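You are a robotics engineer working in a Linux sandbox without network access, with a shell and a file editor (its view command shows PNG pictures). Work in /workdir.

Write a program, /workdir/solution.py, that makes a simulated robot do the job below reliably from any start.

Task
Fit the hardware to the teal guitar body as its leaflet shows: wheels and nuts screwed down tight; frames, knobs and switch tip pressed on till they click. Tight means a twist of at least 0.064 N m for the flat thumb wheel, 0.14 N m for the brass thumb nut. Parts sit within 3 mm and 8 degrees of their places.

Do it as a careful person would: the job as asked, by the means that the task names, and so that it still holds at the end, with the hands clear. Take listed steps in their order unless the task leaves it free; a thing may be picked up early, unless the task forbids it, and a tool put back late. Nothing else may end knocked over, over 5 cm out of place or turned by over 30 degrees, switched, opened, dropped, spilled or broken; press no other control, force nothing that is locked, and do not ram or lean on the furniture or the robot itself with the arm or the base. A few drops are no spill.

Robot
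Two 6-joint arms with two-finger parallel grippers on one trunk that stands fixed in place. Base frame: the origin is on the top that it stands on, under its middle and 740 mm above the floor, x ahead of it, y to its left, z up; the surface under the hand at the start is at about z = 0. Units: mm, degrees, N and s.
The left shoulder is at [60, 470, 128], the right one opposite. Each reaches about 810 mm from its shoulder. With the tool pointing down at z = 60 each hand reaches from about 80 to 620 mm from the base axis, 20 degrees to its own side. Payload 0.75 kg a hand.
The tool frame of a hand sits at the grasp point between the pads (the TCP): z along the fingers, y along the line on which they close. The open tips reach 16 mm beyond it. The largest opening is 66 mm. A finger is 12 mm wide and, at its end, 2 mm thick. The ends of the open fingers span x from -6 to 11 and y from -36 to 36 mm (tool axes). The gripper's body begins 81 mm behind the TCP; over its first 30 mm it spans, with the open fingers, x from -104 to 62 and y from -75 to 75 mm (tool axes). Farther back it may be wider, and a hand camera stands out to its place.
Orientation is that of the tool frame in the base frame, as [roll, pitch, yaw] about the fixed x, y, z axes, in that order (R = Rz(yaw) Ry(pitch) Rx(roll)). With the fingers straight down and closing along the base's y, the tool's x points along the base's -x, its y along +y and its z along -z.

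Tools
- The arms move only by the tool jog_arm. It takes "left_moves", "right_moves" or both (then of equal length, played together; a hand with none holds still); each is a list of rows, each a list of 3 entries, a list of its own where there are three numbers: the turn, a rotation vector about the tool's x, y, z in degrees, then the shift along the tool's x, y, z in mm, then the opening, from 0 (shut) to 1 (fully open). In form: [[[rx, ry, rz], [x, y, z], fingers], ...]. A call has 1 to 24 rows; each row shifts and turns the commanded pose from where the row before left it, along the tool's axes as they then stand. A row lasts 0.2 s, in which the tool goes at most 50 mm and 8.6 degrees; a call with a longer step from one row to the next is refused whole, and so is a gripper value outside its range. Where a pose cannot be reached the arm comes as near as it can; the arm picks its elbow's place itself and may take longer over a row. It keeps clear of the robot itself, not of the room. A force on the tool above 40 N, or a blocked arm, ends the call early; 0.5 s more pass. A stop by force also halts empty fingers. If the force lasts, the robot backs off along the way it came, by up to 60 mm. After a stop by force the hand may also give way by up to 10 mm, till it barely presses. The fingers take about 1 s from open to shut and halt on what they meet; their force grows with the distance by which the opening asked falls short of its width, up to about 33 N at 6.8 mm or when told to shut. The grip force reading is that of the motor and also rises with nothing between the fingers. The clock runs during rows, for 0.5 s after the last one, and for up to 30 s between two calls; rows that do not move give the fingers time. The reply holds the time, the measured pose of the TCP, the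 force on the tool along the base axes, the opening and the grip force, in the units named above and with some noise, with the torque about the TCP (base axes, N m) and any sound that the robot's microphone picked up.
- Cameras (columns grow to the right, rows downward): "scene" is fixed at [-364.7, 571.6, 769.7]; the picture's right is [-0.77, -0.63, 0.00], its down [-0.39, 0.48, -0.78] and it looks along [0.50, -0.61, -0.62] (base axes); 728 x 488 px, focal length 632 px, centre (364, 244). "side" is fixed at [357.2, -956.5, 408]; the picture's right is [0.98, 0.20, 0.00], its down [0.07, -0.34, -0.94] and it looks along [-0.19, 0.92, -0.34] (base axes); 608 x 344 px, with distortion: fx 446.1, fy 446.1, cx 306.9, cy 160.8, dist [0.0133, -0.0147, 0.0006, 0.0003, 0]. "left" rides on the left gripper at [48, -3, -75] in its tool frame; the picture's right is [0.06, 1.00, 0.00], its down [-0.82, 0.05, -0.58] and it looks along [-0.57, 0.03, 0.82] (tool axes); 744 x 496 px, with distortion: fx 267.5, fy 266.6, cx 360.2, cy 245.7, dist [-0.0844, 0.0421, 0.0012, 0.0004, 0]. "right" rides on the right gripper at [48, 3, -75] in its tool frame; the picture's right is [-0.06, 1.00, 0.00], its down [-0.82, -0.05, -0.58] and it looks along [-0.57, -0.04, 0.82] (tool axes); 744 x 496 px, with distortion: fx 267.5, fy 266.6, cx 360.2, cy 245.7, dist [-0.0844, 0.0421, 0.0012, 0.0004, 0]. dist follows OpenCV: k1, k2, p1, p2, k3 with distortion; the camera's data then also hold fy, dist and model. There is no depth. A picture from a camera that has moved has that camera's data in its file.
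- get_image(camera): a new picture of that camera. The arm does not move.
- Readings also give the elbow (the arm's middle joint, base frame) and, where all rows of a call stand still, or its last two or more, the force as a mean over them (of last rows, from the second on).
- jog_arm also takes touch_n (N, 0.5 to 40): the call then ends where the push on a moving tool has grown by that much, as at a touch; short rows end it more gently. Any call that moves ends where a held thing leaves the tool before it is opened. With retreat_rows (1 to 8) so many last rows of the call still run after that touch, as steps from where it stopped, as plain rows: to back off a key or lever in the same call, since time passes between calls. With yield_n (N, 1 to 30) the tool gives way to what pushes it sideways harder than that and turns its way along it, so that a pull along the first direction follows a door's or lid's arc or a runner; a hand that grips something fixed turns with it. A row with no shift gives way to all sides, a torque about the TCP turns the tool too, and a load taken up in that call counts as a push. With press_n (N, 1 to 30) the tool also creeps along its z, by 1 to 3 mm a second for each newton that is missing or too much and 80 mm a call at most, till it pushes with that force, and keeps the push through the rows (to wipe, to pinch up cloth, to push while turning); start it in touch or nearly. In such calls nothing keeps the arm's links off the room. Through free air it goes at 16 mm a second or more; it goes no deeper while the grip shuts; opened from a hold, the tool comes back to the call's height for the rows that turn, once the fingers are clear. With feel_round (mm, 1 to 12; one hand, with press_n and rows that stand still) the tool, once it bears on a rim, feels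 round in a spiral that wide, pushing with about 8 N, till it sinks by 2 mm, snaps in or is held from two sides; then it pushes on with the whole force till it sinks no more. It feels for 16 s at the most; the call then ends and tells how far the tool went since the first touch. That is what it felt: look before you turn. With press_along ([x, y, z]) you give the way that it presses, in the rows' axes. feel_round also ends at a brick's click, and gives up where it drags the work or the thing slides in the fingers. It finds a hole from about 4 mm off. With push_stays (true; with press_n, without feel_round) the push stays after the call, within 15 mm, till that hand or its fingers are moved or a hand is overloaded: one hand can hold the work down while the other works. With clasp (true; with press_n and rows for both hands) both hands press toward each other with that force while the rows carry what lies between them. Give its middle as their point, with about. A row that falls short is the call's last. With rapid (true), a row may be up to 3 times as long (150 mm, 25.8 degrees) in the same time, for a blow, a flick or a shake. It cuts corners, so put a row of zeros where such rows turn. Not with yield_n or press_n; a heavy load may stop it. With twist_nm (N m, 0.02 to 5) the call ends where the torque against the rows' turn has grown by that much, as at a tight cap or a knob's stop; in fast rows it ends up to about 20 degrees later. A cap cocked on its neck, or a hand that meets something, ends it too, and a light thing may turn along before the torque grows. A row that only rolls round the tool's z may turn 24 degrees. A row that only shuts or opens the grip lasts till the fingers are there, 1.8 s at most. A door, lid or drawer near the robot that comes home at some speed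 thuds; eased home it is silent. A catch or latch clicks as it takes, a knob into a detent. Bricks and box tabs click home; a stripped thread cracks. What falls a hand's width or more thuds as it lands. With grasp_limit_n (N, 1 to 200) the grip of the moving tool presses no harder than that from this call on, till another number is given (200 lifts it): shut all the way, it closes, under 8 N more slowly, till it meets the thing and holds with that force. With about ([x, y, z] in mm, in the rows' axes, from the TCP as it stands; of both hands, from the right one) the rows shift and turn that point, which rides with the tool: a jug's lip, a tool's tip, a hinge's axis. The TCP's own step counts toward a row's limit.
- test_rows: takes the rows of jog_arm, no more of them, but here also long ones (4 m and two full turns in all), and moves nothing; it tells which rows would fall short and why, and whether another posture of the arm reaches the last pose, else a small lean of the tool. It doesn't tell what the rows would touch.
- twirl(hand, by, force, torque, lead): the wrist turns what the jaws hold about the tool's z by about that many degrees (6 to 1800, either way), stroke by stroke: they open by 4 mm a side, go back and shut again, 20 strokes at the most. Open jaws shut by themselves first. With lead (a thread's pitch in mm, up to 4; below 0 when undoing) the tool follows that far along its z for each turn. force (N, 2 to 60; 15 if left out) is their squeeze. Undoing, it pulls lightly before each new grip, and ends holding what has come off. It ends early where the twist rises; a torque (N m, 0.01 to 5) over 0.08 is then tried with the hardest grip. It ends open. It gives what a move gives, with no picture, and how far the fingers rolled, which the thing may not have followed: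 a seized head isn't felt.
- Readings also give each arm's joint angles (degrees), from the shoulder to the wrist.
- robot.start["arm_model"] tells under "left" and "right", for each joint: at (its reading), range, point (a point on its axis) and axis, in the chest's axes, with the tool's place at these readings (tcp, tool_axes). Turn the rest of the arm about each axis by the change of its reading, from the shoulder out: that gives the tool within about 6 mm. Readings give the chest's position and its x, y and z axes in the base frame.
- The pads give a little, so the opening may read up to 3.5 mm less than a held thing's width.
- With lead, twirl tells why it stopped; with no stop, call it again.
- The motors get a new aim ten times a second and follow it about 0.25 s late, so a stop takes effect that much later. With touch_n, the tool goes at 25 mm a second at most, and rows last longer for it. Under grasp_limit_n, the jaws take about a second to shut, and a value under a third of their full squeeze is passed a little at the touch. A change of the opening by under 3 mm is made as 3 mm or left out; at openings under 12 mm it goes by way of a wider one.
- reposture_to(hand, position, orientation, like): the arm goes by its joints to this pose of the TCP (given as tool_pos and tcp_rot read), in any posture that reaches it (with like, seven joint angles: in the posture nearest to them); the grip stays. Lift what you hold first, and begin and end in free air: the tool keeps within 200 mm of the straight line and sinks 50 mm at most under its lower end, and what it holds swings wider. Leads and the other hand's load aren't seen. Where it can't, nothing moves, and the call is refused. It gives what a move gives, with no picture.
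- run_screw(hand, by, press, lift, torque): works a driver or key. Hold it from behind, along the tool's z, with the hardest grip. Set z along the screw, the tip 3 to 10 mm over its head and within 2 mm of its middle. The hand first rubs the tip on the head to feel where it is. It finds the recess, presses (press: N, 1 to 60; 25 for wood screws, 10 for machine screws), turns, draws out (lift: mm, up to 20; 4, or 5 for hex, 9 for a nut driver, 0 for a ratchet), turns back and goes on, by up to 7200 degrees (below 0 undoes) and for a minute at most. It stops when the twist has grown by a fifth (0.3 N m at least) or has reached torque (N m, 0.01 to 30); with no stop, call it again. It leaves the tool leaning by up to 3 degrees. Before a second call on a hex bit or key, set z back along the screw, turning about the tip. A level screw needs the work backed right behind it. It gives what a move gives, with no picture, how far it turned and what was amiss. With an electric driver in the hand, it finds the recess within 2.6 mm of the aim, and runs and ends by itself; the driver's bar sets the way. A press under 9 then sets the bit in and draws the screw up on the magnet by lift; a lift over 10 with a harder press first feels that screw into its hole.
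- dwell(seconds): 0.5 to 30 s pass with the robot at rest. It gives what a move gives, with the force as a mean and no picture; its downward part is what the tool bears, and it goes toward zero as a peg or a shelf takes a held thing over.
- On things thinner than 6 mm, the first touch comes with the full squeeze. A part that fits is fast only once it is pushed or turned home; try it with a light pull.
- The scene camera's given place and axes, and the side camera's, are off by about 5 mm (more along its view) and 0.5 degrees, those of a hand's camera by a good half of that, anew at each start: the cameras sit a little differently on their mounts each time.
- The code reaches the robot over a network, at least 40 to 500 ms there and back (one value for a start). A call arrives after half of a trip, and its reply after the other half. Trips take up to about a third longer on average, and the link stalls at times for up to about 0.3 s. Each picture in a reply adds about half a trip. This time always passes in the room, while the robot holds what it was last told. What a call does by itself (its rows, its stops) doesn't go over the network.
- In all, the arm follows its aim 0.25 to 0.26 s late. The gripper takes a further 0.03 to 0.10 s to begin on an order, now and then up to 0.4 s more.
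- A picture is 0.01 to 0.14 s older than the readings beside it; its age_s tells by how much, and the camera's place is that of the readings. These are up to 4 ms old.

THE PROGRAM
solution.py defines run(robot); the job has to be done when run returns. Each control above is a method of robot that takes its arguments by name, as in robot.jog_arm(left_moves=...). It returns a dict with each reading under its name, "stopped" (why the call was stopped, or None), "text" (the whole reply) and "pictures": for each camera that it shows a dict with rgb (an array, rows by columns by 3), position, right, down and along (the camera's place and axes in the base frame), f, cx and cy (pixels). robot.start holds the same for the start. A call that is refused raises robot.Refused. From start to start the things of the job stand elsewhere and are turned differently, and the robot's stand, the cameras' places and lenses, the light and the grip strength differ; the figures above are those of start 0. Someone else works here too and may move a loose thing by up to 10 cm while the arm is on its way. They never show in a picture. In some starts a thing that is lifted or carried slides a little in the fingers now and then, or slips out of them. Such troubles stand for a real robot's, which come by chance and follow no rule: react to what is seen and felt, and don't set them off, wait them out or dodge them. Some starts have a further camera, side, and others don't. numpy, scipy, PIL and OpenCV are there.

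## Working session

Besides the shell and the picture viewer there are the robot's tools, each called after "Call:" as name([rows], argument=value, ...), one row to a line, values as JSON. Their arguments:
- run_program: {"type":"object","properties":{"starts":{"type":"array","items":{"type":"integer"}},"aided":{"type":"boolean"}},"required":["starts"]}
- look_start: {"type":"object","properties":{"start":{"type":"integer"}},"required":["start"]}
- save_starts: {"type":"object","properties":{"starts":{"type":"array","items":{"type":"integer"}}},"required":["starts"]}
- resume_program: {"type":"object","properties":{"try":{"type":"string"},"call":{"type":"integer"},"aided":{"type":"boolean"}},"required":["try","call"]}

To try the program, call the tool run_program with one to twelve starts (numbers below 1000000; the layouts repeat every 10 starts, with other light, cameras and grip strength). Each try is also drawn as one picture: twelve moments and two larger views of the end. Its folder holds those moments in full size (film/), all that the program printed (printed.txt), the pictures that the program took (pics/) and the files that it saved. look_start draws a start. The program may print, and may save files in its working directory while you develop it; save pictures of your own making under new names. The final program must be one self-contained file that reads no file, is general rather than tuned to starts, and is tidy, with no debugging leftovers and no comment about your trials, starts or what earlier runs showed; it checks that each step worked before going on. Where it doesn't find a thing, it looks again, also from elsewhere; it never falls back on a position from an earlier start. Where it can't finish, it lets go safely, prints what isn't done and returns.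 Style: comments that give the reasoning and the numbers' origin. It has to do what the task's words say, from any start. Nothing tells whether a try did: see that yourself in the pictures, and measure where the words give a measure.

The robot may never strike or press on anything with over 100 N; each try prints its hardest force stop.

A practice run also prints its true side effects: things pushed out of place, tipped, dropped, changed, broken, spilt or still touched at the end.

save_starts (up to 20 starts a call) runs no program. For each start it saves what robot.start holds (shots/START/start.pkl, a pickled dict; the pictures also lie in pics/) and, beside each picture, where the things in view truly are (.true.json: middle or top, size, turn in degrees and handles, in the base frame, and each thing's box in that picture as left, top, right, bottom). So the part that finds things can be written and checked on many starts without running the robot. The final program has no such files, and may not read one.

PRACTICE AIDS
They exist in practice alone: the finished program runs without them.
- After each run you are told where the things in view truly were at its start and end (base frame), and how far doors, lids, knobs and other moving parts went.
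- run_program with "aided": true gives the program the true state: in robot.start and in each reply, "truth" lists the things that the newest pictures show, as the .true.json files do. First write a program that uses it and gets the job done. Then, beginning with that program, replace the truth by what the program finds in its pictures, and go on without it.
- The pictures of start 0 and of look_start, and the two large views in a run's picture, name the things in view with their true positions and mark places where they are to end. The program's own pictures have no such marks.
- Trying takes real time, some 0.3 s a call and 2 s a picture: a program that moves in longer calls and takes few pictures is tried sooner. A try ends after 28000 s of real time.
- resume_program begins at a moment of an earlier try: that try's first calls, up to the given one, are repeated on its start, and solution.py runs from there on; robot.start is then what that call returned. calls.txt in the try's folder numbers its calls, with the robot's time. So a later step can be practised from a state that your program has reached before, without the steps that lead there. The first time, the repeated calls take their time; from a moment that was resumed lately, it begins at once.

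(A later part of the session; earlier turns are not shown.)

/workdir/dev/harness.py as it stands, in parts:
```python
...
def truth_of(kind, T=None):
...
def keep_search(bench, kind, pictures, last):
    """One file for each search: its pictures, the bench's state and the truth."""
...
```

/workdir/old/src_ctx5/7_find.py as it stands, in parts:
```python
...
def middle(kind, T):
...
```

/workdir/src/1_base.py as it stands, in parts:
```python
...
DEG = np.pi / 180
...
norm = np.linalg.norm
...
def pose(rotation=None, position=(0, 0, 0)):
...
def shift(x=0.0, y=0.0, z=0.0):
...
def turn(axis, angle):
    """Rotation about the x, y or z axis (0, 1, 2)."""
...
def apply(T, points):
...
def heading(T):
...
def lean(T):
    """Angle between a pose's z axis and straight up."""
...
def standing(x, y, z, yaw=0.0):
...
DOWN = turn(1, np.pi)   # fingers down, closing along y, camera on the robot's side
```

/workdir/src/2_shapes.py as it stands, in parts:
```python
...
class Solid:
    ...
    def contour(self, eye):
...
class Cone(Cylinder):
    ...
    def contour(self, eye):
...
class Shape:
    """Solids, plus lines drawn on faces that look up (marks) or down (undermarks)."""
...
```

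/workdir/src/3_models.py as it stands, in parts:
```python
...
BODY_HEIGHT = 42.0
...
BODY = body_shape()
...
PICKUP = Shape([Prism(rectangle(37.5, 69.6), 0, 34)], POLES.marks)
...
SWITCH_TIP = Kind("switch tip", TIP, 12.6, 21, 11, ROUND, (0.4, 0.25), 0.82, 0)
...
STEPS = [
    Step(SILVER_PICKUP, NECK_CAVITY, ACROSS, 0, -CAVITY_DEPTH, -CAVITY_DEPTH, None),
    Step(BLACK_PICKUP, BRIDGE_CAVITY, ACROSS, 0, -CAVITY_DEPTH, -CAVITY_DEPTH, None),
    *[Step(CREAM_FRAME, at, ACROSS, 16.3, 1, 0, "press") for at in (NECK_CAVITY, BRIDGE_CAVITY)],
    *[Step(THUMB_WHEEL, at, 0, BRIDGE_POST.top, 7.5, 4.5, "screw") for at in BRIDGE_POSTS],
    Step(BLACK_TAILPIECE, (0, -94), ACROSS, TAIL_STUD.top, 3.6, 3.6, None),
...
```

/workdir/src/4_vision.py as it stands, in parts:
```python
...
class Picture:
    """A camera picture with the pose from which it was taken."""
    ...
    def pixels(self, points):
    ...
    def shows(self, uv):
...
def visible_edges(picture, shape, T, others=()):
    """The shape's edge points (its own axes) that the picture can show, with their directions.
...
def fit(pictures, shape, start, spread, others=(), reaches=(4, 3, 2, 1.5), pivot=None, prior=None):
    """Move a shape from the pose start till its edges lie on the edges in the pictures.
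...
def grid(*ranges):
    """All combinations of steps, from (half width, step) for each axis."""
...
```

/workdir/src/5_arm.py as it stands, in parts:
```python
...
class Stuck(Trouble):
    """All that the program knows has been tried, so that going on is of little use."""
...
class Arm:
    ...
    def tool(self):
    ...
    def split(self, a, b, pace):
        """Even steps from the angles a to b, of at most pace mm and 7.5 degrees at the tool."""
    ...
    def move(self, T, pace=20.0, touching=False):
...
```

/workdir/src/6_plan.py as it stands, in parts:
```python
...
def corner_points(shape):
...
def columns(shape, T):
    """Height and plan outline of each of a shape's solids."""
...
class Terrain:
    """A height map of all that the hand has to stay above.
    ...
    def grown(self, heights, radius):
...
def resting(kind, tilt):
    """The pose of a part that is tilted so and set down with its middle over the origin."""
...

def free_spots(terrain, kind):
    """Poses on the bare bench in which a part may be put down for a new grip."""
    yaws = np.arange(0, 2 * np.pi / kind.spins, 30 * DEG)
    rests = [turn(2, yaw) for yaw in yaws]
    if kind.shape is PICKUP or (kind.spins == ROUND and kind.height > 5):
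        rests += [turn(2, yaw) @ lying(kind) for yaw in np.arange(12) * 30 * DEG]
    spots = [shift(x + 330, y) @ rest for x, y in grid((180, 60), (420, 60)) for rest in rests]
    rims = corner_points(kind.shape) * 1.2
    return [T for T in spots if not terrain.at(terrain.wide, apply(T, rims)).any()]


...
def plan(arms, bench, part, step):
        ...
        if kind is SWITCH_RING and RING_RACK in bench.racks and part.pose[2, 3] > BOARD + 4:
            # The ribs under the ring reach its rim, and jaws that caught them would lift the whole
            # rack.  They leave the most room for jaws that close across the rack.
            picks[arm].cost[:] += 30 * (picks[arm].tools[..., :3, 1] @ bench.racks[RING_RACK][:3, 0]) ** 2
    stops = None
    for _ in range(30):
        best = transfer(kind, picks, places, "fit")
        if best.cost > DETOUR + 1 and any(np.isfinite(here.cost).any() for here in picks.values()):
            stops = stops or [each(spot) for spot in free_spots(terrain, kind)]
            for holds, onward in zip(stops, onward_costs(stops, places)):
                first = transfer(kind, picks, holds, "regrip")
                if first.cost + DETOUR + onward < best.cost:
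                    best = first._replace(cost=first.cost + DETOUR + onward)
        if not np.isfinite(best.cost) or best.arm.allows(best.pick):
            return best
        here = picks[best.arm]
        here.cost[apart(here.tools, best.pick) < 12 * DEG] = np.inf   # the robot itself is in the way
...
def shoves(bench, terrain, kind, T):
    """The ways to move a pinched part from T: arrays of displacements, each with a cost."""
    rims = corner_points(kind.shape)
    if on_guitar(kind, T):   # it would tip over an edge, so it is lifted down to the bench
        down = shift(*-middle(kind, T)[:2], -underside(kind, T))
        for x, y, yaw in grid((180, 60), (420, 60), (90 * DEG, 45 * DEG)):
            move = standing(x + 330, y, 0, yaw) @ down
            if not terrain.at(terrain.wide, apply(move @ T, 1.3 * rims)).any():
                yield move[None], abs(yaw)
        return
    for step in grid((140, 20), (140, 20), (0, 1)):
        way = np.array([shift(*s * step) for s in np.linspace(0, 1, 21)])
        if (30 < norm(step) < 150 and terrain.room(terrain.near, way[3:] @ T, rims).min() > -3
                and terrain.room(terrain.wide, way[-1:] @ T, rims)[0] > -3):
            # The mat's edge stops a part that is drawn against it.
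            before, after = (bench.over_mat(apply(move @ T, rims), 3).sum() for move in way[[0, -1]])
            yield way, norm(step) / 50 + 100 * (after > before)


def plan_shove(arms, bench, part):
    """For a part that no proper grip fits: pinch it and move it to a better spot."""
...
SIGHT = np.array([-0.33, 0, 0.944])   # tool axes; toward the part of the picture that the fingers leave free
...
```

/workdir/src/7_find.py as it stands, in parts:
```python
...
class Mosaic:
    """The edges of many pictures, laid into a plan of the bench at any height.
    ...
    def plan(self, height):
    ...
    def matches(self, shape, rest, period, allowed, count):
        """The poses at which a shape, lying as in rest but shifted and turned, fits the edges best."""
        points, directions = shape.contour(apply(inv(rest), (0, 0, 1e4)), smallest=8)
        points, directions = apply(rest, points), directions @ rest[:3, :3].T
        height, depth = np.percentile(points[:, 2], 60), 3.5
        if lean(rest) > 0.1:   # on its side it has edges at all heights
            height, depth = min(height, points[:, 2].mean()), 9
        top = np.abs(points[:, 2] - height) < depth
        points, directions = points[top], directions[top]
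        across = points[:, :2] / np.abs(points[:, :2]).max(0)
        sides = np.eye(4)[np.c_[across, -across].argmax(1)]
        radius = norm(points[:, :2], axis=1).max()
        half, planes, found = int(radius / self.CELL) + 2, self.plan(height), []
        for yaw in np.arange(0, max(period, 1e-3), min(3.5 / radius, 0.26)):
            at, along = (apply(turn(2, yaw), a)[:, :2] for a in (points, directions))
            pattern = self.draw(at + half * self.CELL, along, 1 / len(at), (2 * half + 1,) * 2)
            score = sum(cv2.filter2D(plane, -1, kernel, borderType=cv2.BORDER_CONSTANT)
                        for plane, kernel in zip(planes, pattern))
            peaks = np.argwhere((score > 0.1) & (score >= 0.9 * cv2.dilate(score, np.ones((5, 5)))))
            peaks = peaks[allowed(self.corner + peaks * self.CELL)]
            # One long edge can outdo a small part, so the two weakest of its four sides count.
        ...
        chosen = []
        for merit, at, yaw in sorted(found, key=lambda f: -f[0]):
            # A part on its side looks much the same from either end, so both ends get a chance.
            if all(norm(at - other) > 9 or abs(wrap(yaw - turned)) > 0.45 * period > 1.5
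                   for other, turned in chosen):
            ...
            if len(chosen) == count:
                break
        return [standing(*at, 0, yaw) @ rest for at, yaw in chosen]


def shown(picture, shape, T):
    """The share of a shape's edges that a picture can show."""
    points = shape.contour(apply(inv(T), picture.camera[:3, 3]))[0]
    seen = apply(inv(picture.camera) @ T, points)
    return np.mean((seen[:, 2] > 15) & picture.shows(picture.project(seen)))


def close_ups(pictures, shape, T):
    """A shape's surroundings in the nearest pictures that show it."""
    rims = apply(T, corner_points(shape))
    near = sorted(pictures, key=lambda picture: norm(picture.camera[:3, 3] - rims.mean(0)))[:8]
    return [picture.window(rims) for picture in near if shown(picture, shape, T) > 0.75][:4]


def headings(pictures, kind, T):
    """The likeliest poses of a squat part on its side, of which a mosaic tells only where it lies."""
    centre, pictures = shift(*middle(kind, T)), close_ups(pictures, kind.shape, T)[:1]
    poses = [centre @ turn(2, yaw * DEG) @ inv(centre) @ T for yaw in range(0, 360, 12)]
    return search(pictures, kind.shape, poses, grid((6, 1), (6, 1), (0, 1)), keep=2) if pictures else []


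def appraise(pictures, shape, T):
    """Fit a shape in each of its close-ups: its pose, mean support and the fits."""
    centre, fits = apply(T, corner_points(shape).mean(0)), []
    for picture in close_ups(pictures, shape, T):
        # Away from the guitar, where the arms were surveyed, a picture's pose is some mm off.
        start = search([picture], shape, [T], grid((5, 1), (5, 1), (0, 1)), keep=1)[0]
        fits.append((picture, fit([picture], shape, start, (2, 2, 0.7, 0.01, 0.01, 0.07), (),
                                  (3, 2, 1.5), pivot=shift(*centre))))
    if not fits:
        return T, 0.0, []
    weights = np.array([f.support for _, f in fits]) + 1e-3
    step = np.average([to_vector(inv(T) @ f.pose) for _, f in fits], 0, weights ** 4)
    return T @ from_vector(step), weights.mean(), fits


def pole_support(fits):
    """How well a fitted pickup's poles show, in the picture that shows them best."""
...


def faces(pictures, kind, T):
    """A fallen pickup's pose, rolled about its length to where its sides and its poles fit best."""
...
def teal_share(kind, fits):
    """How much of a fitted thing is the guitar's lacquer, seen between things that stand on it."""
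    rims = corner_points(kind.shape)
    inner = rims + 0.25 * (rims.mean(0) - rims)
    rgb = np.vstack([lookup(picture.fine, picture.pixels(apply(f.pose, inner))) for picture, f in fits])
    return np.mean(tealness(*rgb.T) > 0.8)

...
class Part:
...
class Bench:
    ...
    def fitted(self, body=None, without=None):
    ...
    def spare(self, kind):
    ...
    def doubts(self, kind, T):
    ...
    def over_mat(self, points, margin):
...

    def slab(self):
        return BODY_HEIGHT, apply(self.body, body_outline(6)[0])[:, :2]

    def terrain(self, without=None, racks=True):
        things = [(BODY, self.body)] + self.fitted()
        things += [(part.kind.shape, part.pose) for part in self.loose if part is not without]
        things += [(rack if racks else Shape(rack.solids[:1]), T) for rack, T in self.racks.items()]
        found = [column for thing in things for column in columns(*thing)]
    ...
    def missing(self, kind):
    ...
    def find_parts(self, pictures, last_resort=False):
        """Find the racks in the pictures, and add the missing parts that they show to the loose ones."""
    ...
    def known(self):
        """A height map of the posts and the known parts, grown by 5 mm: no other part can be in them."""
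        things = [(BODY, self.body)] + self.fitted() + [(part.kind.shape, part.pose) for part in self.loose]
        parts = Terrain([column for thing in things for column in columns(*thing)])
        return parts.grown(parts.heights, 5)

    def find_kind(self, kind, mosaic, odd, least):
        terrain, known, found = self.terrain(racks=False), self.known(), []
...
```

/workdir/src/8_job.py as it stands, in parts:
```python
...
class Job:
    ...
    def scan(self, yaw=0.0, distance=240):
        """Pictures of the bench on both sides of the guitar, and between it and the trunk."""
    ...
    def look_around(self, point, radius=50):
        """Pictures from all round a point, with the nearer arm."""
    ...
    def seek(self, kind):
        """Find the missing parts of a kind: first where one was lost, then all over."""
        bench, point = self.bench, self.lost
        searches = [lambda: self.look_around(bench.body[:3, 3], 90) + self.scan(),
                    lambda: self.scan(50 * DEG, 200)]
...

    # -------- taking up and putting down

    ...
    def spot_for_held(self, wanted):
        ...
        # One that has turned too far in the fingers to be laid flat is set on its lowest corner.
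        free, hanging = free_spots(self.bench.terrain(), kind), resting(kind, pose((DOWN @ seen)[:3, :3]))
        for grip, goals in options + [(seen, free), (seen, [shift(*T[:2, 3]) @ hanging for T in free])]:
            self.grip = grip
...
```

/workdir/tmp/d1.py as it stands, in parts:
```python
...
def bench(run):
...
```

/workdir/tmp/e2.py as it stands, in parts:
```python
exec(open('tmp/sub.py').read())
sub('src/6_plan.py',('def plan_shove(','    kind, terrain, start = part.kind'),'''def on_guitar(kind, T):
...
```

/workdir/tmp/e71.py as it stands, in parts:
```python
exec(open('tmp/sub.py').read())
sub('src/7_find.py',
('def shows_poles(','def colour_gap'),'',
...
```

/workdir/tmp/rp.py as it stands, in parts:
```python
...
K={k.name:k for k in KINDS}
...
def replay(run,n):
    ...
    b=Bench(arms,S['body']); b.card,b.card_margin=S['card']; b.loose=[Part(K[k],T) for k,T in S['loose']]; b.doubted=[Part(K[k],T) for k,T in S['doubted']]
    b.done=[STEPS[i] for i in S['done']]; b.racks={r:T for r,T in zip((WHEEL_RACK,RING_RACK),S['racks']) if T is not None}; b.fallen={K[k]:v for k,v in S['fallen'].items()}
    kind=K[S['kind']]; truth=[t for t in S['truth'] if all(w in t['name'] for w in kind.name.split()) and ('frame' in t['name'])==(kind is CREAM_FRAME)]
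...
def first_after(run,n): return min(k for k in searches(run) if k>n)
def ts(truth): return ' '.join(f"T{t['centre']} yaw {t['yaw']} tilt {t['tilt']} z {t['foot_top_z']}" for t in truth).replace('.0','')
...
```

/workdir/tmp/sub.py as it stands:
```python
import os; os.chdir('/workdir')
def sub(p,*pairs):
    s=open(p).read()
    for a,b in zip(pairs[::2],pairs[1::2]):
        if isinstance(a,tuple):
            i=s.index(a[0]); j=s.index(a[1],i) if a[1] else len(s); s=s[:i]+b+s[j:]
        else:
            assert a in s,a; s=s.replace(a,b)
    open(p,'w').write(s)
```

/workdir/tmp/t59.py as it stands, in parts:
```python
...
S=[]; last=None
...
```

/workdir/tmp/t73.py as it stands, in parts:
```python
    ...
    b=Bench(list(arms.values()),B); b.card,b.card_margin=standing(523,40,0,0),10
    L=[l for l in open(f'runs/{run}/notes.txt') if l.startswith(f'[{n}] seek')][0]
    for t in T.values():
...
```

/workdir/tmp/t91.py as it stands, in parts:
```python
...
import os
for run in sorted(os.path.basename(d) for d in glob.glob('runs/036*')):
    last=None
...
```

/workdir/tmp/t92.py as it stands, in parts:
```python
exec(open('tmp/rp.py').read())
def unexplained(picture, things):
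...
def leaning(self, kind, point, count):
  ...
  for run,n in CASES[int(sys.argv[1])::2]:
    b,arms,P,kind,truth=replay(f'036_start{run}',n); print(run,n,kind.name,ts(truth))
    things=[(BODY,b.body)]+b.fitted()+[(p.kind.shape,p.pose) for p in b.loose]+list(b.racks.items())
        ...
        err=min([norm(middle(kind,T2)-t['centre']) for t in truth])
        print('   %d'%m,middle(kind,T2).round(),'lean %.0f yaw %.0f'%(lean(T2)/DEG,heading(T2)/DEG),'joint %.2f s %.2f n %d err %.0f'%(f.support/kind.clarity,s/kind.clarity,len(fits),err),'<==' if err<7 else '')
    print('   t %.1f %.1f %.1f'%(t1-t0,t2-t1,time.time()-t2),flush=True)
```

```bash
cd /workdir; cat > tmp/e1.py <<'E'
exec(open('tmp/sub.py').read())
sub('src/7_find.py',
'''        return [standing(*at, 0, yaw) @ rest for at, yaw in chosen]

''','''        return [standing(*at, 0, yaw) @ rest for at, yaw in chosen]

    def piles(self, point, margin):
        """A pile of coarse plans round a point for each of 12 directions, its corner and its cell."""
        first = ((point[:2] - 150 - self.corner) / self.CELL).astype(int).clip(0, np.array(self.size) - 1)
        area = np.s_[first[0]:first[0] + 200:2, first[1]:first[1] + 200:2]
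        plans = [self.plan(height) for height in range(0, 100, 4)]
        piles = [np.dstack([cv2.dilate(np.cos(angle) * a + np.sin(angle) * b, np.ones((2, 2)))[area]
                            for a, b in plans]) for angle in np.arange(12) * np.pi / 6]
        piles = [np.pad((1000 * pile.clip(0)).astype(np.int16), np.c_[margin, margin]) for pile in piles]
        return piles, np.r_[self.corner + first * self.CELL, 0], np.array([2 * self.CELL, 2 * self.CELL, 4])

    def leaning_matches(self, kind, point, count):
        """The poses near a point at which a part's top fits the edges best, at any height and slant."""
        margin = np.array([20, 20, 12])   # cells; the longest part reaches this far from its middle
        piles, corner, cell = self.piles(point, margin)
        points, directions = kind.shape.contour(np.array([0, 0, 1e4]), smallest=8)
        height = np.percentile(points[:, 2], 60)
        top = np.nonzero(np.abs(points[:, 2] - height) < 3.5)[0]
        points, directions = (a[top[::len(top) // 48 + 1]] for a in (points - (0, 0, height), directions))
        sides, size = side_of(points), piles[0].shape - 2 * margin
        tilts = [turn(0, a) @ turn(1, b) for a, b in grid((30 * DEG, 10 * DEG), (36 * DEG, 18 * DEG))]
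        yaws = np.arange(0, 2 * np.pi / kind.spins, 5 * DEG)
        turns = [turn(2, yaw) @ tilt for yaw in yaws for tilt in tilts]
        merits, best_turn = np.zeros(size, np.int16), np.zeros(size, int)
        for number, R in enumerate(turns):
            cells = np.round(apply(R, points) / cell).astype(int) + margin
            angles = np.angle((apply(R, directions)[:, :2] @ (1, 1j)) ** 2)
            sums = np.zeros((4, *size), np.int16)
            for side, pile, (i, j, k) in zip(sides, np.round(angles * 6 / np.pi).astype(int), cells):
                sums[side] += piles[pile][i:i + size[0], j:j + size[1], k:k + size[2]]
            sums //= np.bincount(sides).astype(np.int16)[:, None, None, None]
            merit = sums.sum(0, np.int16) + 2 * sums.min(0)
            best_turn[merit > merits] = number
            merits = np.maximum(merits, merit)
        for _ in range(count):
            at = np.unravel_index(merits.argmax(), size)
            yield shift(*corner + cell * at) @ turns[best_turn[at]] @ shift(z=-height)
            merits[tuple(slice(max(i - 2, 0), i + 3) for i in at)] = 0


def side_of(points):
    """On which of its four sides each point of an outline lies."""
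    across = points[:, :2] / np.abs(points[:, :2]).max(0)
    return np.c_[across, -across].argmax(1)


def unexplained(picture, things):
    """A picture with the edges of known things masked."""
    masked = Picture(picture.lens, picture.camera)
    masked.free = picture.free.copy()
    for i, (shape, T) in enumerate(things):
        points, _ = visible_edges(picture, shape, T, things[:i] + things[i + 1:])
        for u, v in picture.pixels(apply(T, points)):
            cv2.circle(masked.free, (round(u), round(v)), 3, 0, -1)
    return masked

''',
'''        across = points[:, :2] / np.abs(points[:, :2]).max(0)
        sides = np.eye(4)[np.c_[across, -across].argmax(1)]
        radius = norm(points[:, :2], axis=1).max()
''','''        sides, radius = np.eye(4)[side_of(points)], norm(points[:, :2], axis=1).max()
''',
'''def pole_support(fits):''','''def settled(pictures, kind, T, others):
    """The pose of a part that may lie at any height and slant, fitted in all its close-ups at once."""
    return fit(close_ups(pictures, kind.shape, T), kind.shape, T, (3, 3, 4, 0.15, 0.15, 0.08), others,
               (5, 4, 3, 2, 1.5), shift(*middle(kind, T))).pose


def pole_support(fits):''',
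'''    rims = corner_points(kind.shape)
    inner = rims + 0.25 * (rims.mean(0) - rims)
''','''    pieces = [corner_points(Shape([solid])) for solid in kind.shape.solids]
    inner = np.vstack([rims + 0.25 * (rims.mean(0) - rims) for rims in pieces])
''',
'''    def terrain(self, without=None, racks=True):
        things = [(BODY, self.body)] + self.fitted()
        things += [(part.kind.shape, part.pose) for part in self.loose if part is not without]
''','''    def things(self, without=None):
        loose = [(part.kind.shape, part.pose) for part in self.loose if part is not without]
        return [(BODY, self.body)] + self.fitted() + loose

    def terrain(self, without=None, racks=True):
        things = self.things(without)
''',
'''        things = [(BODY, self.body)] + self.fitted() + [(part.kind.shape, part.pose) for part in self.loose]
        parts = Terrain([column for thing in things for column in columns(*thing)])
        return parts.grown(parts.heights, 5)
''','''        parts = Terrain([column for thing in self.things() for column in columns(*thing)])
        return parts.grown(parts.heights, 5)

    def find_leaning(self, kind, pictures, point):
        """A list with the part that has fallen near a point, on whatever it leans; empty if none shows."""
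        things, terrain, found = self.things() + list(self.racks.items()), self.terrain(racks=False), []
        mosaic = Mosaic([unexplained(picture, things) for picture in pictures])
        for T in mosaic.leaning_matches(kind, point, 6):
            T = settled(pictures, kind, T, things)
            if kind.shape is PICKUP:
                T = settled(pictures, kind, faces(pictures, kind, T), things)
            T, support, fits = appraise(pictures, kind.shape, T)
            merit = support / kind.clarity - 0.2 * self.doubts(kind, T)
            # It lies on something, and not in it.
            rims = apply(T, corner_points(kind.shape))
            gaps = rims[:, 2] - terrain.at(terrain.heights, rims)
            note('   leaning', kind.name, fmt(T), round(merit, 2), len(fits), 'gaps %.1f %.1f' % (np.percentile(gaps, 25), gaps.min()))   #D
            if merit > 0.8 and len(fits) > 2 and np.percentile(gaps, 25) > -5 and gaps.min() < 12:
                found.append((merit, Part(kind, T)))
        return [max(found, key=lambda f: f[0])[1]] if found else []
''')
E
python3 tmp/e1.py; cat > tmp/t93.py <<'E'
exec(open('tmp/rp.py').read())
LOG=[]
def note(*a): LOG.append(' '.join(map(str,a)))
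jobs=[]
for run in sorted(os.path.basename(d) for d in glob.glob('runs/036*')):
    for l in open(f'runs/{run}/notes.txt'):
        if 'DROP' in l:
            try: jobs.append((run,first_after(run,int(l[1:l.index(']')]))))
            except ValueError: pass
for run,n in sorted(set(jobs))[int(sys.argv[1])::2]:
    b,arms,P,kind,truth=replay(run,n)
    if kind is SWITCH_TIP or not 0<len(P)<6: continue
    centre=np.mean([apply(p.camera,(0,0,0))+215*p.tool[:3,:3]@SIGHT for p in P],0); LOG.clear(); t0=time.time()
    F=b.find_leaning(kind,P,centre)
    near=[t for t in truth if norm(np.array(t['centre'][:2])-centre[:2])<190 and not any(norm(np.array(t['centre'])-middle(kind,T))<8 for s,T in b.things()[1:] if s is kind.shape)]
    if F:
        T=F[0].pose; err=min([norm(middle(kind,T)-t['centre']) for t in truth] or [999])
        line=[l for l in LOG if fmt(T) in l][0].split(')')[1]
        print(run[-3:],n,kind.name,'FOUND' if err<10 else 'FALSE',middle(kind,T).round(),'lean %.0f'%(lean(T)/DEG),line,'err %.0f'%err,'|',ts(near),flush=True)
    else: print(run[-3:],n,kind.name,'none',max([float(l.split(')')[1].split()[0]) for l in LOG]),'|',ts(near),flush=True)
E
export OMP_NUM_THREADS=1; time (python3 tmp/t93.py 0 > tmp/o0.txt 2>&1 &  python3 tmp/t93.py 1 > tmp/o1.txt 2>&1; wait); sort -k3,4 -s tmp/o0.txt tmp/o1.txt | sed 's/ yaw [-0-9]*//g; s/ z \[[^]]*\]//g; s/  */ /g'
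```

```text
171 2334 black knob FOUND [ 164. -243. 8.] lean 2 1.09 4 gaps 0.2 -0.6 err 6 | T[158, -241, 8] tilt 0
172 1609 black knob none 0.55 | 
174 1953 black knob none 0.79 | T[541, -332, 12] tilt 86
175 2335 black knob none 0.61 | T[191, -319, 8] tilt 180
178 2544 black knob FOUND [ 488. -330. 11.] lean 2 0.92 3 gaps 3.9 2.9 err 8 | T[493, -325, 8] tilt 180
179 2643 black knob none 1.08 | T[373, -284, 8] tilt 180
170 2460 black knob none 0.64 | T[318, -153, 50] tilt 0
171 2259 black knob none 0.6 | T[343, -178, 50] tilt 0
174 1808 black knob FOUND [ 310. -433. 12.] lean 0 0.95 4 gaps 4.4 4.3 err 4 | T[311, -433, 8] tilt 180
175 2410 black knob FOUND [ 233. -245. 13.] lean 3 0.83 4 gaps 5.5 4.2 err 6 | T[237, -241, 10] tilt 180
177 2282 black knob FOUND [ 176. -124. 8.] lean 1 1.16 4 gaps -0.1 -0.5 err 3 | T[173, -125, 8] tilt 0
178 2365 black knob FOUND [ 143. -221. 9.] lean 4 0.82 4 gaps 2.2 0.4 err 5 | T[147, -219, 8] tilt 180
179 2787 black knob none 0.54 | T[417, -415, 12] tilt 90
172 233 black pickup none 0.93 | T[432, -7, 61] tilt 90
175 249 black pickup FOUND [395. 321. 24.] lean 15 1.11 4 gaps 0.7 -6.0 err 7 | T[392, 327, 25] tilt 14
179 375 black pickup none 1.09 | T[129, -6, 19] tilt 90
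170 442 black pickup none 1.05 | T[349, -59, 53] tilt 90
171 474 black pickup FOUND [204. 262. 18.] lean 1 1.13 4 gaps 0.7 0.2 err 4 | T[201, 264, 17] tilt 0
174 407 black pickup FOUND [409. 231. 17.] lean 86 0.87 4 gaps -0.2 -3.6 err 5 | T[407, 235, 19] tilt 90
177 277 black pickup FOUND [305. -34. 59.] lean 0 1.03 3 gaps -0.5 -0.5 err 3 | T[303, -36, 59] tilt 0
178 264 black pickup FOUND [270. 46. 63.] lean 22 1.07 4 gaps 4.1 -2.0 err 3 | T[270, 49, 64] tilt 22
172 797 bridge FOUND [ 169. -244. 5.] lean 13 0.97 4 gaps -1.7 -4.6 err 5 | T[169, -240, 8] tilt 2
179 1500 bridge FOUND [ 464. -276. 7.] lean 4 1.03 3 gaps -0.1 -1.5 err 8 | T[472, -276, 8] tilt 2
170 1476 bridge FOUND [ 429. -184. 48.] lean 20 0.97 3 gaps -0.8 -3.2 err 5 | T[432, -181, 49] tilt 0
175 1480 bridge FOUND [ 155. -207. 4.] lean 1 1.03 4 gaps -2.6 -3.0 err 5 | T[158, -204, 7] tilt 0
178 1586 bridge FOUND [ 292. -276. 10.] lean 12 1.01 4 gaps 3.3 1.0 err 6 | T[296, -272, 7] tilt 180
171 1159 bridge none 0.57 | T[265, -97, 49] tilt 90
174 1082 bridge none 0.58 | T[324, -229, 9] tilt 0
177 986 bridge none 0.68 | T[245, -302, 7] tilt 139
170 3218 gold knob FALSE [ 314. -155. 50.] lean 7 0.85 4 gaps -3.8 -28.6 err 140 | T[243, -267, 8] tilt 0
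171 2495 gold knob none 0.37 | 
174 2149 gold knob none 0.55 | 
175 2606 gold knob FOUND [ 199. -182. 50.] lean 2 1.07 4 gaps 12.4 -0.7 err 6 | T[203, -178, 50] tilt 0
177 2800 gold knob FOUND [ 454. -182. 51.] lean 1 0.92 3 gaps 1.1 0.5 err 6 | T[451, -187, 50] tilt 0
178 2785 gold knob none 0.71 | T[325, -96, 50] tilt 180
179 3060 gold knob none 1.06 | T[304, -208, 50] tilt 180
170 3282 gold knob none 1.1 | T[295, -278, 8] tilt 180
171 2402 gold knob none 0.58 | T[397, -358, 18] tilt 86
172 1693 gold knob none 1.0 | T[432, -202, 50] tilt 0
174 2075 gold knob FOUND [226. -69. 50.] lean 1 1.11 4 gaps 0.7 0.4 err 1 | T[227, -69, 50] tilt 0
175 2670 gold knob none 0.59 | 
177 2866 gold knob none 1.14 | T[304, -237, 10] tilt 0
178 2628 gold knob FOUND [ 132. -148. 5.] lean 0 0.8 4 gaps -3.0 -3.1 err 5 | T[135, -146, 8] tilt 0
179 3212 gold knob FOUND [ 513. -351. 7.] lean 0 0.92 4 gaps -0.6 -0.8 err 6 | T[519, -350, 8] tilt 0
172 1294 pickguard FOUND [453. 240. 4.] lean 10 1.05 4 gaps 0.5 -0.6 err 3 | T[452, 243, 4] tilt 11
170 2036 pickguard FOUND [377. 165. 22.] lean 25 1.02 4 gaps 7.2 -1.0 err 4 | T[380, 168, 23] tilt 26
171 1872 pickguard FOUND [412. 224. 6.] lean 8 1.05 4 gaps 2.5 0.3 err 5 | T[407, 223, 5] tilt 9
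174 1481 pickguard FOUND [520. 328. 11.] lean 9 1.05 4 gaps 0.6 -4.1 err 9 | T[515, 334, 15] tilt 8
177 2035 pickguard FOUND [374. 280. 0.] lean 2 1.05 4 gaps -1.0 -1.8 err 2 | T[374, 279, 2] tilt 0
178 2056 pickguard FOUND [437. 332. 3.] lean 7 1.05 4 gaps -0.7 -2.6 err 7 | T[430, 335, 5] tilt 9
179 2047 pickguard none 0.63 | T[337, 157, 17] tilt 18
170 672 pickup frame none 0.42 | T[368, 211, 8] tilt 176
171 561 pickup frame FOUND [344. 248. 4.] lean 1 1.16 4 gaps -0.3 -0.9 err 3 | T[341, 247, 5] tilt 0
172 438 pickup frame FOUND [ 280. -272. 4.] lean 2 1.0 4 gaps -1.1 -13.6 err 3 | T[281, -270, 6] tilt 2
174 588 pickup frame none 0.97 | T[308, 200, 6] tilt 177
175 407 pickup frame FOUND [310. 384. 3.] lean 1 1.04 4 gaps -1.1 -1.9 err 6 | T[305, 388, 5] tilt 0
177 504 pickup frame FOUND [350. 232. 3.] lean 0 1.07 4 gaps -1.3 -1.6 err 3 | T[351, 229, 5] tilt 0
178 504 pickup frame FOUND [348. 53. 56.] lean 19 0.85 4 gaps 4.0 -1.8 err 8 | T[356, 57, 57] tilt 19
179 689 pickup frame FOUND [365. 36. 57.] lean 15 1.16 4 gaps 5.7 -1.3 err 7 | T[372, 38, 58] tilt 15
170 822 pickup frame FOUND [300. 80. 49.] lean 8 1.04 4 gaps 0.4 -14.0 err 6 | T[305, 83, 49] tilt 8
171 697 pickup frame FOUND [361. -13. 56.] lean 17 1.02 4 gaps 3.1 -14.9 err 5 | T[356, -14, 55] tilt 17
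172 370 pickup frame FOUND [366. 241. 5.] lean 0 1.05 4 gaps 0.1 -0.3 err 3 | T[367, 243, 5] tilt 0
174 734 pickup frame FOUND [390. 109. 45.] lean 1 0.96 4 gaps -1.1 -1.5 err 3 | T[391, 111, 47] tilt 180
175 333 pickup frame FOUND [203. 172. 6.] lean 2 1.0 4 gaps 1.1 -0.6 err 5 | T[203, 177, 6] tilt 2
177 572 pickup frame none 0.61 | T[361, 195, 6] tilt 178
178 1072 pickup frame FOUND [375. -10. 55.] lean 21 1.05 4 gaps 1.7 -16.4 err 4 | T[354, 71, 55] tilt 19 T[376, -6, 55] tilt 21
179 591 pickup frame FOUND [322. 162. 6.] lean 1 0.91 4 gaps 1.7 1.2 err 6 | T[328, 164, 7] tilt 0
170 200 silver pickup FOUND [326. 10. 56.] lean 163 1.2 3 gaps -1.9 -12.9 err 6 | T[330, 13, 58] tilt 162
171 177 silver pickup FOUND [347. 53. 57.] lean 1 1.23 4 gaps -2.1 -2.4 err 6 | T[342, 52, 59] tilt 0
174 179 silver pickup FOUND [318. 38. 56.] lean 1 1.1 4 gaps -2.6 -3.5 err 4 | T[319, 40, 59] tilt 0
177 166 silver pickup FOUND [240. 280. 13.] lean 2 0.89 4 gaps -4.4 -5.9 err 5 | T[241, 279, 17] tilt 0
178 169 silver pickup FOUND [411. 214. 14.] lean 2 1.06 4 gaps -3.3 -4.4 err 7 | T[408, 219, 18] tilt 2
172 166 silver pickup FOUND [140. 224. 14.] lean 1 1.32 3 gaps -3.0 -3.3 err 4 | T[141, 226, 17] tilt 0
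175 166 silver pickup FOUND [347. 217. 14.] lean 1 1.34 4 gaps -3.0 -3.3 err 7 | T[346, 223, 17] tilt 0
179 197 silver pickup none 1.22 | T[266, 172, 19] tilt 180
170 1905 switch ring FOUND [441. 191. 6.] lean 8 1.21 4 gaps 2.5 -0.4 err 6 | T[446, 194, 6] tilt 8
171 1805 switch ring FOUND [451. 188. 4.] lean 8 1.25 4 gaps 2.7 0.2 err 5 | T[447, 185, 3] tilt 173
174 1414 switch ring FOUND [476. 208. -1.] lean 5 1.25 4 gaps -2.2 -3.9 err 5 | T[475, 212, 2] tilt 180
175 2068 switch ring FOUND [459. 209. 14.] lean 3 1.09 4 gaps 12.9 12.0 err 8 | T[459, 216, 16] tilt 0
177 1964 switch ring FOUND [453. 237. 7.] lean 21 1.19 4 gaps 1.9 -1.5 err 5 | T[454, 232, 9] tilt 24
178 1989 switch ring FOUND [492. 140. 3.] lean 2 1.03 4 gaps 1.4 0.8 err 6 | T[491, 145, 4] tilt 180
172 1206 switch ring FOUND [482. 150. 4.] lean 4 0.87 4 gaps 2.2 1.1 err 2 | T[483, 152, 4] tilt 180
179 1902 switch ring FOUND [476. 200. 1.] lean 5 1.25 4 gaps -0.8 -2.2 err 7 | T[481, 204, 2] tilt 0
171 1064 tailpiece FOUND [ 259. -279. 6.] lean 4 1.04 4 gaps -0.1 -0.9 err 6 | T[254, -277, 6] tilt 0
174 1016 tailpiece FOUND [ 427. -201. 49.] lean 1 1.03 3 gaps 1.2 0.3 err 1 | T[428, -201, 48] tilt 0
175 1381 tailpiece FOUND [ 485. -322. 6.] lean 2 1.14 3 gaps 0.5 -0.3 err 6 | T[490, -318, 6] tilt 0
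177 919 tailpiece FOUND [ 297. -258. 6.] lean 3 1.02 4 gaps 0.1 -1.1 err 5 | T[293, -260, 7] tilt 3
178 1521 tailpiece FOUND [ 298. -263. 7.] lean 2 0.97 4 gaps 1.3 -0.3 err 6 | T[303, -260, 8] tilt 178
172 733 tailpiece FOUND [ 250. -327. 6.] lean 5 1.04 4 gaps -0.3 -1.2 err 1 | T[250, -326, 6] tilt 0
170 1251 tailpiece none 0.62 | T[179, -258, 10] tilt 90
179 1275 tailpiece none 0.59 | T[148, -119, 32] tilt 76
170 1547 thumb nut none 0.5 | T[313, -282, 9] tilt 90
171 1386 thumb nut none 0.5 | T[291, -264, 9] tilt 90
172 1037 thumb nut FOUND [ 345. -352. 11.] lean 4 1.05 4 gaps -0.5 -1.1 err 2 | T[344, -350, 12] tilt 0
174 1118 thumb nut FOUND [ 433. -434. 12.] lean 4 1.03 4 gaps 0.6 -0.0 err 1 | T[434, -434, 12] tilt 0
175 1548 thumb nut none 0.6 | T[332, -457, 9] tilt 90
177 1520 thumb nut none 0.63 | T[438, -439, 15] tilt 90
178 1664 thumb nut FOUND [ 496. -325. 6.] lean 2 0.95 4 gaps 0.6 0.2 err 8 | T[502, -320, 6] tilt 0
179 1733 thumb nut FOUND [ 367. -179. 48.] lean 5 1.0 4 gaps 0.3 -0.6 err 7 | T[374, -179, 48] tilt 180
170 1703 thumb nut none 0.52 | T[313, -283, 9] tilt 90
171 1599 thumb nut none 0.61 | T[466, -372, 9] tilt 90
172 895 thumb nut FOUND [ 181. -266. 5.] lean 3 1.02 4 gaps -0.7 -1.2 err 3 | T[181, -263, 6] tilt 0
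174 1267 thumb nut FOUND [ 283. -316. 6.] lean 2 1.05 4 gaps 0.2 -0.2 err 1 | T[283, -315, 6] tilt 0
175 1841 thumb nut none 0.51 | T[447, -361, 9] tilt 90
177 1743 thumb nut none 0.5 | T[301, -463, 9] tilt 90
178 1824 thumb nut none 0.99 | T[406, -220, 48] tilt 0
179 1577 thumb nut none 1.0 | T[325, -280, 6] tilt 180
170 984 thumb wheel none 1.11 | T[401, -243, 5] tilt 0
171 845 thumb wheel none 1.11 | T[376, -232, 5] tilt 0
172 610 thumb wheel none 1.05 | T[415, -255, 3] tilt 0
174 806 thumb wheel none 0.98 | T[388, -208, 45] tilt 0
177 709 thumb wheel none 1.07 | T[345, -171, 45] tilt 0
178 1298 thumb wheel FOUND [ 325. -321. 16.] lean 7 1.13 4 gaps 7.3 6.1 err 7 | T[331, -318, 15] tilt 0
179 1027 thumb wheel none 0.6 | 
170 1100 thumb wheel none 1.18 | T[405, -212, 45] tilt 0
171 958 thumb wheel FOUND [ 388. -186. 46.] lean 2 1.06 4 gaps 0.8 0.5 err 6 | T[382, -187, 45] tilt 0
172 501 thumb wheel none 1.16 | T[415, -282, 9] tilt 0
174 908 thumb wheel FOUND [ 391. -317. 8.] lean 7 0.97 4 gaps -0.1 -1.6 err 1 | T[391, -316, 9] tilt 0
175 680 thumb wheel FOUND [ 358. -309. 16.] lean 2 0.99 4 gaps -5.0 -5.6 err 6 | T[402, -259, 9] tilt 90
177 813 thumb wheel none 0.96 | T[432, -264, 3] tilt 0
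178 1413 thumb wheel none 0.98 | T[396, -193, 45] tilt 0
179 929 thumb wheel none 0.98 | T[334, -196, 45] tilt 0
real	3m22.710s
user	6m13.489s
sys	0m4.980s
```

```bash
cd /workdir; grep -n "MAT_" src/*.py; grep -n "fallen" src/*.py dev/*.py | cut -c1-170; cat tmp/t81.py; grep -h "put down" runs/02[789]*/notes.txt runs/032*/notes.txt | awk '{print $4,$5}' | tr -d '(' | awk '{printf "%d %d\n", ($1+15)/30, ($2+615)/30}' | awk '{print $1*30, $2*30-600}' | sort | uniq -c | sort -rn | head -30
```

```text
src/3_models.py:8:MAT_MIDDLE, MAT_REACH = (0, 26), (157, 215)   # the dark mat under it, and half its size
src/7_find.py:418:        return np.all(np.abs(apply(inv(self.body), points)[..., :2] - MAT_MIDDLE) - margin < MAT_REACH, -1)
src/6_plan.py:137:    if kind.shape is PICKUP:   # one that has fallen on its side is taken by its top and its underside
src/7_find.py:191:    """A fallen pickup's pose, rolled about its length to where its sides and its poles fit best."""
src/7_find.py:241:def rests(kind, odd, fallen):
src/7_find.py:244:    The odd ones are turned over, half on a rack's edge and, if it has fallen from that high, on the guitar.
src/7_find.py:256:    if kind.shape is PICKUP and fallen > 0:
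src/7_find.py:263:    return [way for way in ways if fallen > BODY_HEIGHT or way[2] < BODY_HEIGHT]
src/7_find.py:388:        self.fallen = {}      # the kinds of which one has gone missing, and the greatest height of that
src/7_find.py:495:        """A list with the part that has fallen near a point, on whatever it leans; empty if none shows."""
src/7_find.py:515:        for rest, period, floor in rests(kind, odd, self.fallen.get(kind, 0)):
src/7_find.py:535:                    on_mat = kind in self.fallen and kind.shape is not PICKUP and self.over_mat(T[:3, 3], 15)
src/8_job.py:138:            bench.fallen[kind] = max(point[2], bench.fallen.get(kind, 0))
src/8_job.py:159:        # One that has fallen on the guitar comes first, as it may be in the way of its twin.
src/8_job.py:349:        if self.offers > 3 and step.kind in TWO_FACED and step.kind in self.bench.fallen:
src/8_job.py:546:            # A part that left the hand right over its place may have fallen into it.
dev/harness.py:82:                 racks=[bench.racks.get(r) for r in (WHEEL_RACK, RING_RACK)], fallen={k.name: v for k, v in bench.fallen.items()}, card=(bench.card, ben
exec(open('tmp/d1.py').read().split("if __name__")[0])
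def one(run):
    cv2.setNumThreads(1); b,arms=bench(run); s=run[4:]+':'; t=time.time()
    for step in STEPS:
        s+=' '+''.join(w[0] for w in step.kind.name.split()).upper()[:2]+step.kind.name[-1]
        if not b.spare(step.kind): s+='MISSING'; b.done.append(step); continue
        for k in range(6):
            way,part=min(((plan(arms,b,p,step),p) for p in b.loose if p.kind is step.kind),key=lambda o:o[0].cost)
            if not np.isfinite(way.cost):
                way=plan_shove(arms,b,part)
                if way is None: s+=' STUCK'+fmt(part.pose); break
                s+=' SHOVE[%.0f,%.0f]'%tuple(part.pose[:2,3])
            s+=f'{way.arm.side[0]}{way.cost:.0f}'
            if way.purpose=='fit': break
            s+='>[%.0f,%.0f%s]'%(*way.goal[:2,3],'L' if lean(way.goal)>1 else ''); part.pose=way.goal
        b.loose.remove(part); b.done.append(step)
    return s+f' {time.time()-t:.0f}s'
if __name__=='__main__':
    from multiprocessing import Pool
    print('\n'.join(Pool(2).map(one,SCANS)))
     53 510 -420
     16 270 -420
     16 150 0
      9 150 60
      7 510 -360
      7 330 -420
      3 450 -420
      2 390 240
      2 330 -360
      2 330 -300
      2 270 300
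      2 270 -360
      2 150 240
      2 150 -60
      1 510 -240
      1 510 -180
      1 450 -360
      1 330 -240
      1 270 420
      1 210 0
      1 150 -300
```

```bash
cd /workdir; cat > tmp/e1.py <<'E'
exec(open('tmp/sub.py').read())
sub('src/6_plan.py',
'def free_spots(terrain, kind):','def free_spots(bench, terrain, kind):',
'''    return [T for T in spots if not terrain.at(terrain.wide, apply(T, rims)).any()]''',
'''    return [T for T in spots
            if not (terrain.at(terrain.wide, apply(T, rims)).any() or bench.over_mat(apply(T, rims), 12).any())]''',
'free_spots(terrain, kind)]','free_spots(bench, terrain, kind)]',
'''            if not terrain.at(terrain.wide, apply(move @ T, 1.3 * rims)).any():
                yield move[None], abs(yaw)''','''            if bench.bare(terrain, apply(move @ T, 1.3 * rims)):
                yield move[None], abs(yaw)''')
sub('src/6_plan.py',
'''    return [T for T in spots
            if not (terrain.at(terrain.wide, apply(T, rims)).any() or bench.over_mat(apply(T, rims), 12).any())]''',
'''    return [T for T in spots if bench.bare(terrain, apply(T, rims))]''')
sub('src/7_find.py',
'''        first = ((point[:2] - 150 - self.corner)''','''        first = ((point[:2] - 180 - self.corner)''',
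'first[0]:first[0] + 200:2, first[1]:first[1] + 200:2','first[0]:first[0] + 240:2, first[1]:first[1] + 240:2',
'''        self.fallen = {}      # the kinds of which one has gone missing, and the greatest height of that
''','''        self.fallen = {}      # the kinds of which one has gone missing, and the points at which it did
''',
'''    def slab(self):''','''    def bare(self, terrain, points):
        """Whether there is nothing but wood round some points; at the mat's edge a part is hard to see."""
        return not (terrain.at(terrain.wide, points).any() or self.over_mat(points, 12).any())

    def slab(self):''',
('    def find_leaning(','    def find_kind('),'''    def leaning(self, kind, pictures, point):
        """The merit and pose of a part that has fallen near a point, on whatever it leans."""
        things, terrain, found = self.things() + list(self.racks.items()), self.terrain(racks=False), []
        mosaic = Mosaic([unexplained(picture, things) for picture in pictures])
        for T in mosaic.leaning_matches(kind, point, 6):
            T = settled(pictures, kind, T, things)
            if kind.shape is PICKUP:
                T = settled(pictures, kind, faces(pictures, kind, T), things)
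            T, support, fits = appraise(pictures, kind.shape, T)
            merit = support / kind.clarity - 0.2 * self.doubts(kind, T) - 0.1 * max(3 - len(fits), 0) ** 2
            # It has to lie on something, and not in it.
            rims = apply(T, corner_points(kind.shape))
            gaps = rims[:, 2] - terrain.at(terrain.heights, rims)
            note('   leaning', kind.name, fmt(T), round(merit, 2), len(fits), 'gaps %.1f %.1f' % (np.percentile(gaps, 25), gaps.min()))   #D
            if np.percentile(gaps, 25) > -5 and gaps.min() < 12:
                found.append((merit, T))
        return max(found, key=lambda f: f[0], default=(0, None))

    def find_fallen(self, kind, pictures, point):
        """Find the missing parts in pictures from round the point at which one of this kind fell."""
        merit, T = self.leaning(kind, pictures, point) if pictures and kind is not SWITCH_TIP else (0, None)
        before = self.spare(kind)
        self.find_parts(pictures)
        # Some slant can be read into any part, so it has to fit clearly better than lying flat does.
        flats = [part for part in self.spare(kind) if part not in before]
        rival = max((appraise(pictures, kind.shape, part.pose)[1] / kind.clarity for part in flats), default=0)
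        if merit > max(0.8, rival + 0.1) and (flats or self.missing(kind)):
            self.loose = [part for part in self.loose if part not in flats] + [Part(kind, T)]

''',
'''        for rest, period, floor in rests(kind, odd, self.fallen.get(kind, 0)):''',
'''        fall = max((point[2] for point in self.fallen.get(kind, [])), default=0)
        for rest, period, floor in rests(kind, odd, fall):''',
'def rests(kind, odd, fallen):','def rests(kind, odd, fall):',
'if kind.shape is PICKUP and fallen > 0:','if kind.shape is PICKUP and fall > 0:',
'if fallen > BODY_HEIGHT or','if fall > BODY_HEIGHT or')
sub('src/8_job.py',
('        bench, point = self.bench, self.lost\n','    # -------- taking up'),'''        bench, pictures = self.bench, []
        if self.lost is not None:
            bench.fallen.setdefault(kind, []).append(self.lost)
            self.lost = None
        for point, radius in product(bench.fallen.get(kind, [])[-1:], (50, 120)):
            if bench.missing(kind):
                pictures += self.look_around(point, radius)
                keep_search(bench, kind, pictures, False)   #D
                bench.find_fallen(kind, pictures, point)
                note('seek', kind.name, [fmt(part.pose) for part in bench.spare(kind)], truth_of(kind))   #D
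        if bench.missing(kind):
            bench.find_parts(keep_search(bench, kind, self.look_around(bench.body[:3, 3], 90) + self.scan(), False))   #D
            note('seek', kind.name, [fmt(part.pose) for part in bench.spare(kind)], truth_of(kind))   #D
        if bench.missing(kind):
            bench.find_parts(keep_search(bench, kind, self.scan(50 * DEG, 200), True), last_resort=True)   #D
            note('seek', kind.name, [fmt(part.pose) for part in bench.spare(kind)], truth_of(kind))   #D
        if not bench.spare(kind):
            raise Stuck("it is nowhere to be seen")

''',
'''        free, hanging = free_spots(self.bench.terrain(), kind), resting(kind, pose((DOWN @ seen)[:3, :3]))
''','''        free = free_spots(self.bench, self.bench.terrain(), kind)
        hanging = resting(kind, pose((DOWN @ seen)[:3, :3]))
''')
sub('src/8_job.py',
'''            bench.find_parts(keep_search(bench, kind, self.look_around(bench.body[:3, 3], 90) + self.scan(), False))   #D
''','''            pictures = self.look_around(bench.body[:3, 3], 90) + self.scan()
            keep_search(bench, kind, pictures, False)   #D
            bench.find_parts(pictures)
''',
'''            bench.find_parts(keep_search(bench, kind, self.scan(50 * DEG, 200), True), last_resort=True)   #D
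''','''            pictures = self.scan(50 * DEG, 200)
            keep_search(bench, kind, pictures, True)   #D
            bench.find_parts(pictures, last_resort=True)
''')
sub('tmp/rp.py',"b.fallen={K[k]:v for k,v in S['fallen'].items()}","b.fallen={K[k]:v if isinstance(v,list) else [np.array([0,0,v])] for k,v in S['fallen'].items()}")
E
python3 tmp/e1.py; cat > tmp/t94.py <<'E'
exec(open('tmp/rp.py').read())
def note(*a): pass
CASES=[(170,200),(170,822),(170,1905),(170,2036),(171,697),(171,1872),(172,1294),(174,1481),(175,249),(175,453),(177,1964),(178,264),(178,504),(178,1072),(178,2056),(179,689),(179,2047),(172,1609),(170,442),(172,233),(174,1082),(174,588),(172,797),(170,1476),(177,277),(171,177),(174,734)]
for run,n in CASES[int(sys.argv[1])::2]:
    b,arms,P,kind,truth=replay(f'036_start{run}',n)
    centre=np.mean([apply(p.camera,(0,0,0))+215*p.tool[:3,:3]@SIGHT for p in P],0); before=b.spare(kind); t0=time.time()
    b.fallen[kind]=[np.r_[centre[:2],90]]
    b.find_fallen(kind,P,centre); s=f'{run} {n} {kind.name} {time.time()-t0:.0f}s '
    for part in b.spare(kind):
        if part in before: continue
        t=min(truth,key=lambda t:norm(middle(kind,part.pose)-t['centre']))
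        s+=f"{middle(kind,part.pose).round()} lean {lean(part.pose)/DEG:.0f} | {t['centre']} {t['tilt']} -> "
        step=[x for x in STEPS if x.kind is kind and x not in b.done][0]
        for k in range(5):
            way=plan(arms,b,part,step)
            if not np.isfinite(way.cost): way=plan_shove(arms,b,part)
            if way is None: s+=' STUCK'; break
            s+=f' {way.purpose} {way.arm.side[0]}{way.cost:.0f}'
            if way.purpose=='fit': break
            part.pose=way.goal
            if way.purpose=='shove' and lean(part.pose)<45*DEG: part.pose=standing(*part.pose[:2,3],0,heading(part.pose))
    print(s,flush=True)
E
export OMP_NUM_THREADS=1; time (python3 tmp/t94.py 0 > tmp/o0.txt 2>&1 &  python3 tmp/t94.py 1 > tmp/o1.txt 2>&1; wait); sort -k3,4 -s tmp/o0.txt tmp/o1.txt | sed 's/  */ /g'
```

```text
172 1609 black knob 6s [ 504. -198. 10.] lean 24 | [504.0, -198.0, 12.0] 25 -> STUCK
175 249 black pickup 13s [395. 321. 24.] lean 15 | [392.0, 327.0, 25.0] 14 -> fit l2
170 442 black pickup 16s [327. 12. 58.] lean 161 | [349.0, -59.0, 53.0] 90 -> shove r2 regrip r21 regrip r10 fit r0
177 277 black pickup 15s [304. -34. 58.] lean 0 | [303.0, -36.0, 59.0] 0 -> fit r0
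178 264 black pickup 16s [270. 46. 63.] lean 22 | [270.0, 49.0, 64.0] 22 -> fit r6
172 233 black pickup 15s [434. -8. 60.] lean 90 | [432.0, -7.0, 61.0] 90 -> regrip r22 regrip r10 fit r0
174 1082 bridge 8s [ 323. -229. 7.] lean 0 | [324.0, -229.0, 9.0] 0 -> STUCK
172 797 bridge 8s [ 169. -242. 6.] lean 0 | [169.0, -240.0, 8.0] 2 -> shove r1 fit r1
170 1476 bridge 9s [ 428. -183. 49.] lean 0 | [432.0, -181.0, 49.0] 0 -> fit r0
172 1294 pickguard 15s [453. 240. 4.] lean 10 | [452.0, 243.0, 4.0] 11 -> shove l2 fit l1
178 2056 pickguard 16s [437. 332. 3.] lean 1 | [430.0, 335.0, 5.0] 9 -> STUCK
171 1872 pickguard 16s [412. 224. 6.] lean 8 | [407.0, 223.0, 5.0] 9 -> fit l2
174 1481 pickguard 16s [520. 328. 11.] lean 9 | [515.0, 334.0, 15.0] 8 -> fit l1
179 2047 pickguard 17s [331. 155. 18.] lean 18 | [337.0, 157.0, 17.0] 18 -> fit l1
170 2036 pickguard 18s [377. 165. 22.] lean 25 | [380.0, 168.0, 23.0] 26 -> fit l5
171 697 pickup frame 8s 
178 504 pickup frame 9s [348. 53. 56.] lean 19 | [356.0, 57.0, 57.0] 19 -> fit l5
174 734 pickup frame 8s 
170 822 pickup frame 8s 
175 453 pickup frame 11s [359. -45. 58.] lean 16 | [362.0, -41.0, 59.0] 17 -> fit r4
178 1072 pickup frame 10s [375. -10. 55.] lean 21 | [376.0, -6.0, 55.0] 21 -> fit r7
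179 689 pickup frame 9s [365. 36. 57.] lean 15 | [372.0, 38.0, 58.0] 15 -> fit r4
174 588 pickup frame 9s [307. 198. 4.] lean 2 | [308.0, 200.0, 6.0] 177 -> fit l1
170 200 silver pickup 14s [326. 10. 56.] lean 163 | [330.0, 13.0, 58.0] 162 -> regrip r43 regrip r11 fit r1
171 177 silver pickup 16s [347. 53. 57.] lean 1 | [342.0, 52.0, 59.0] 0 -> fit l0
170 1905 switch ring 4s [441. 191. 6.] lean 8 | [446.0, 194.0, 6.0] 8 -> fit l0
177 1964 switch ring 4s [453. 237. 7.] lean 21 | [454.0, 232.0, 9.0] 24 -> fit l1
real	2m43.912s
user	5m18.780s
sys	0m2.158s
```

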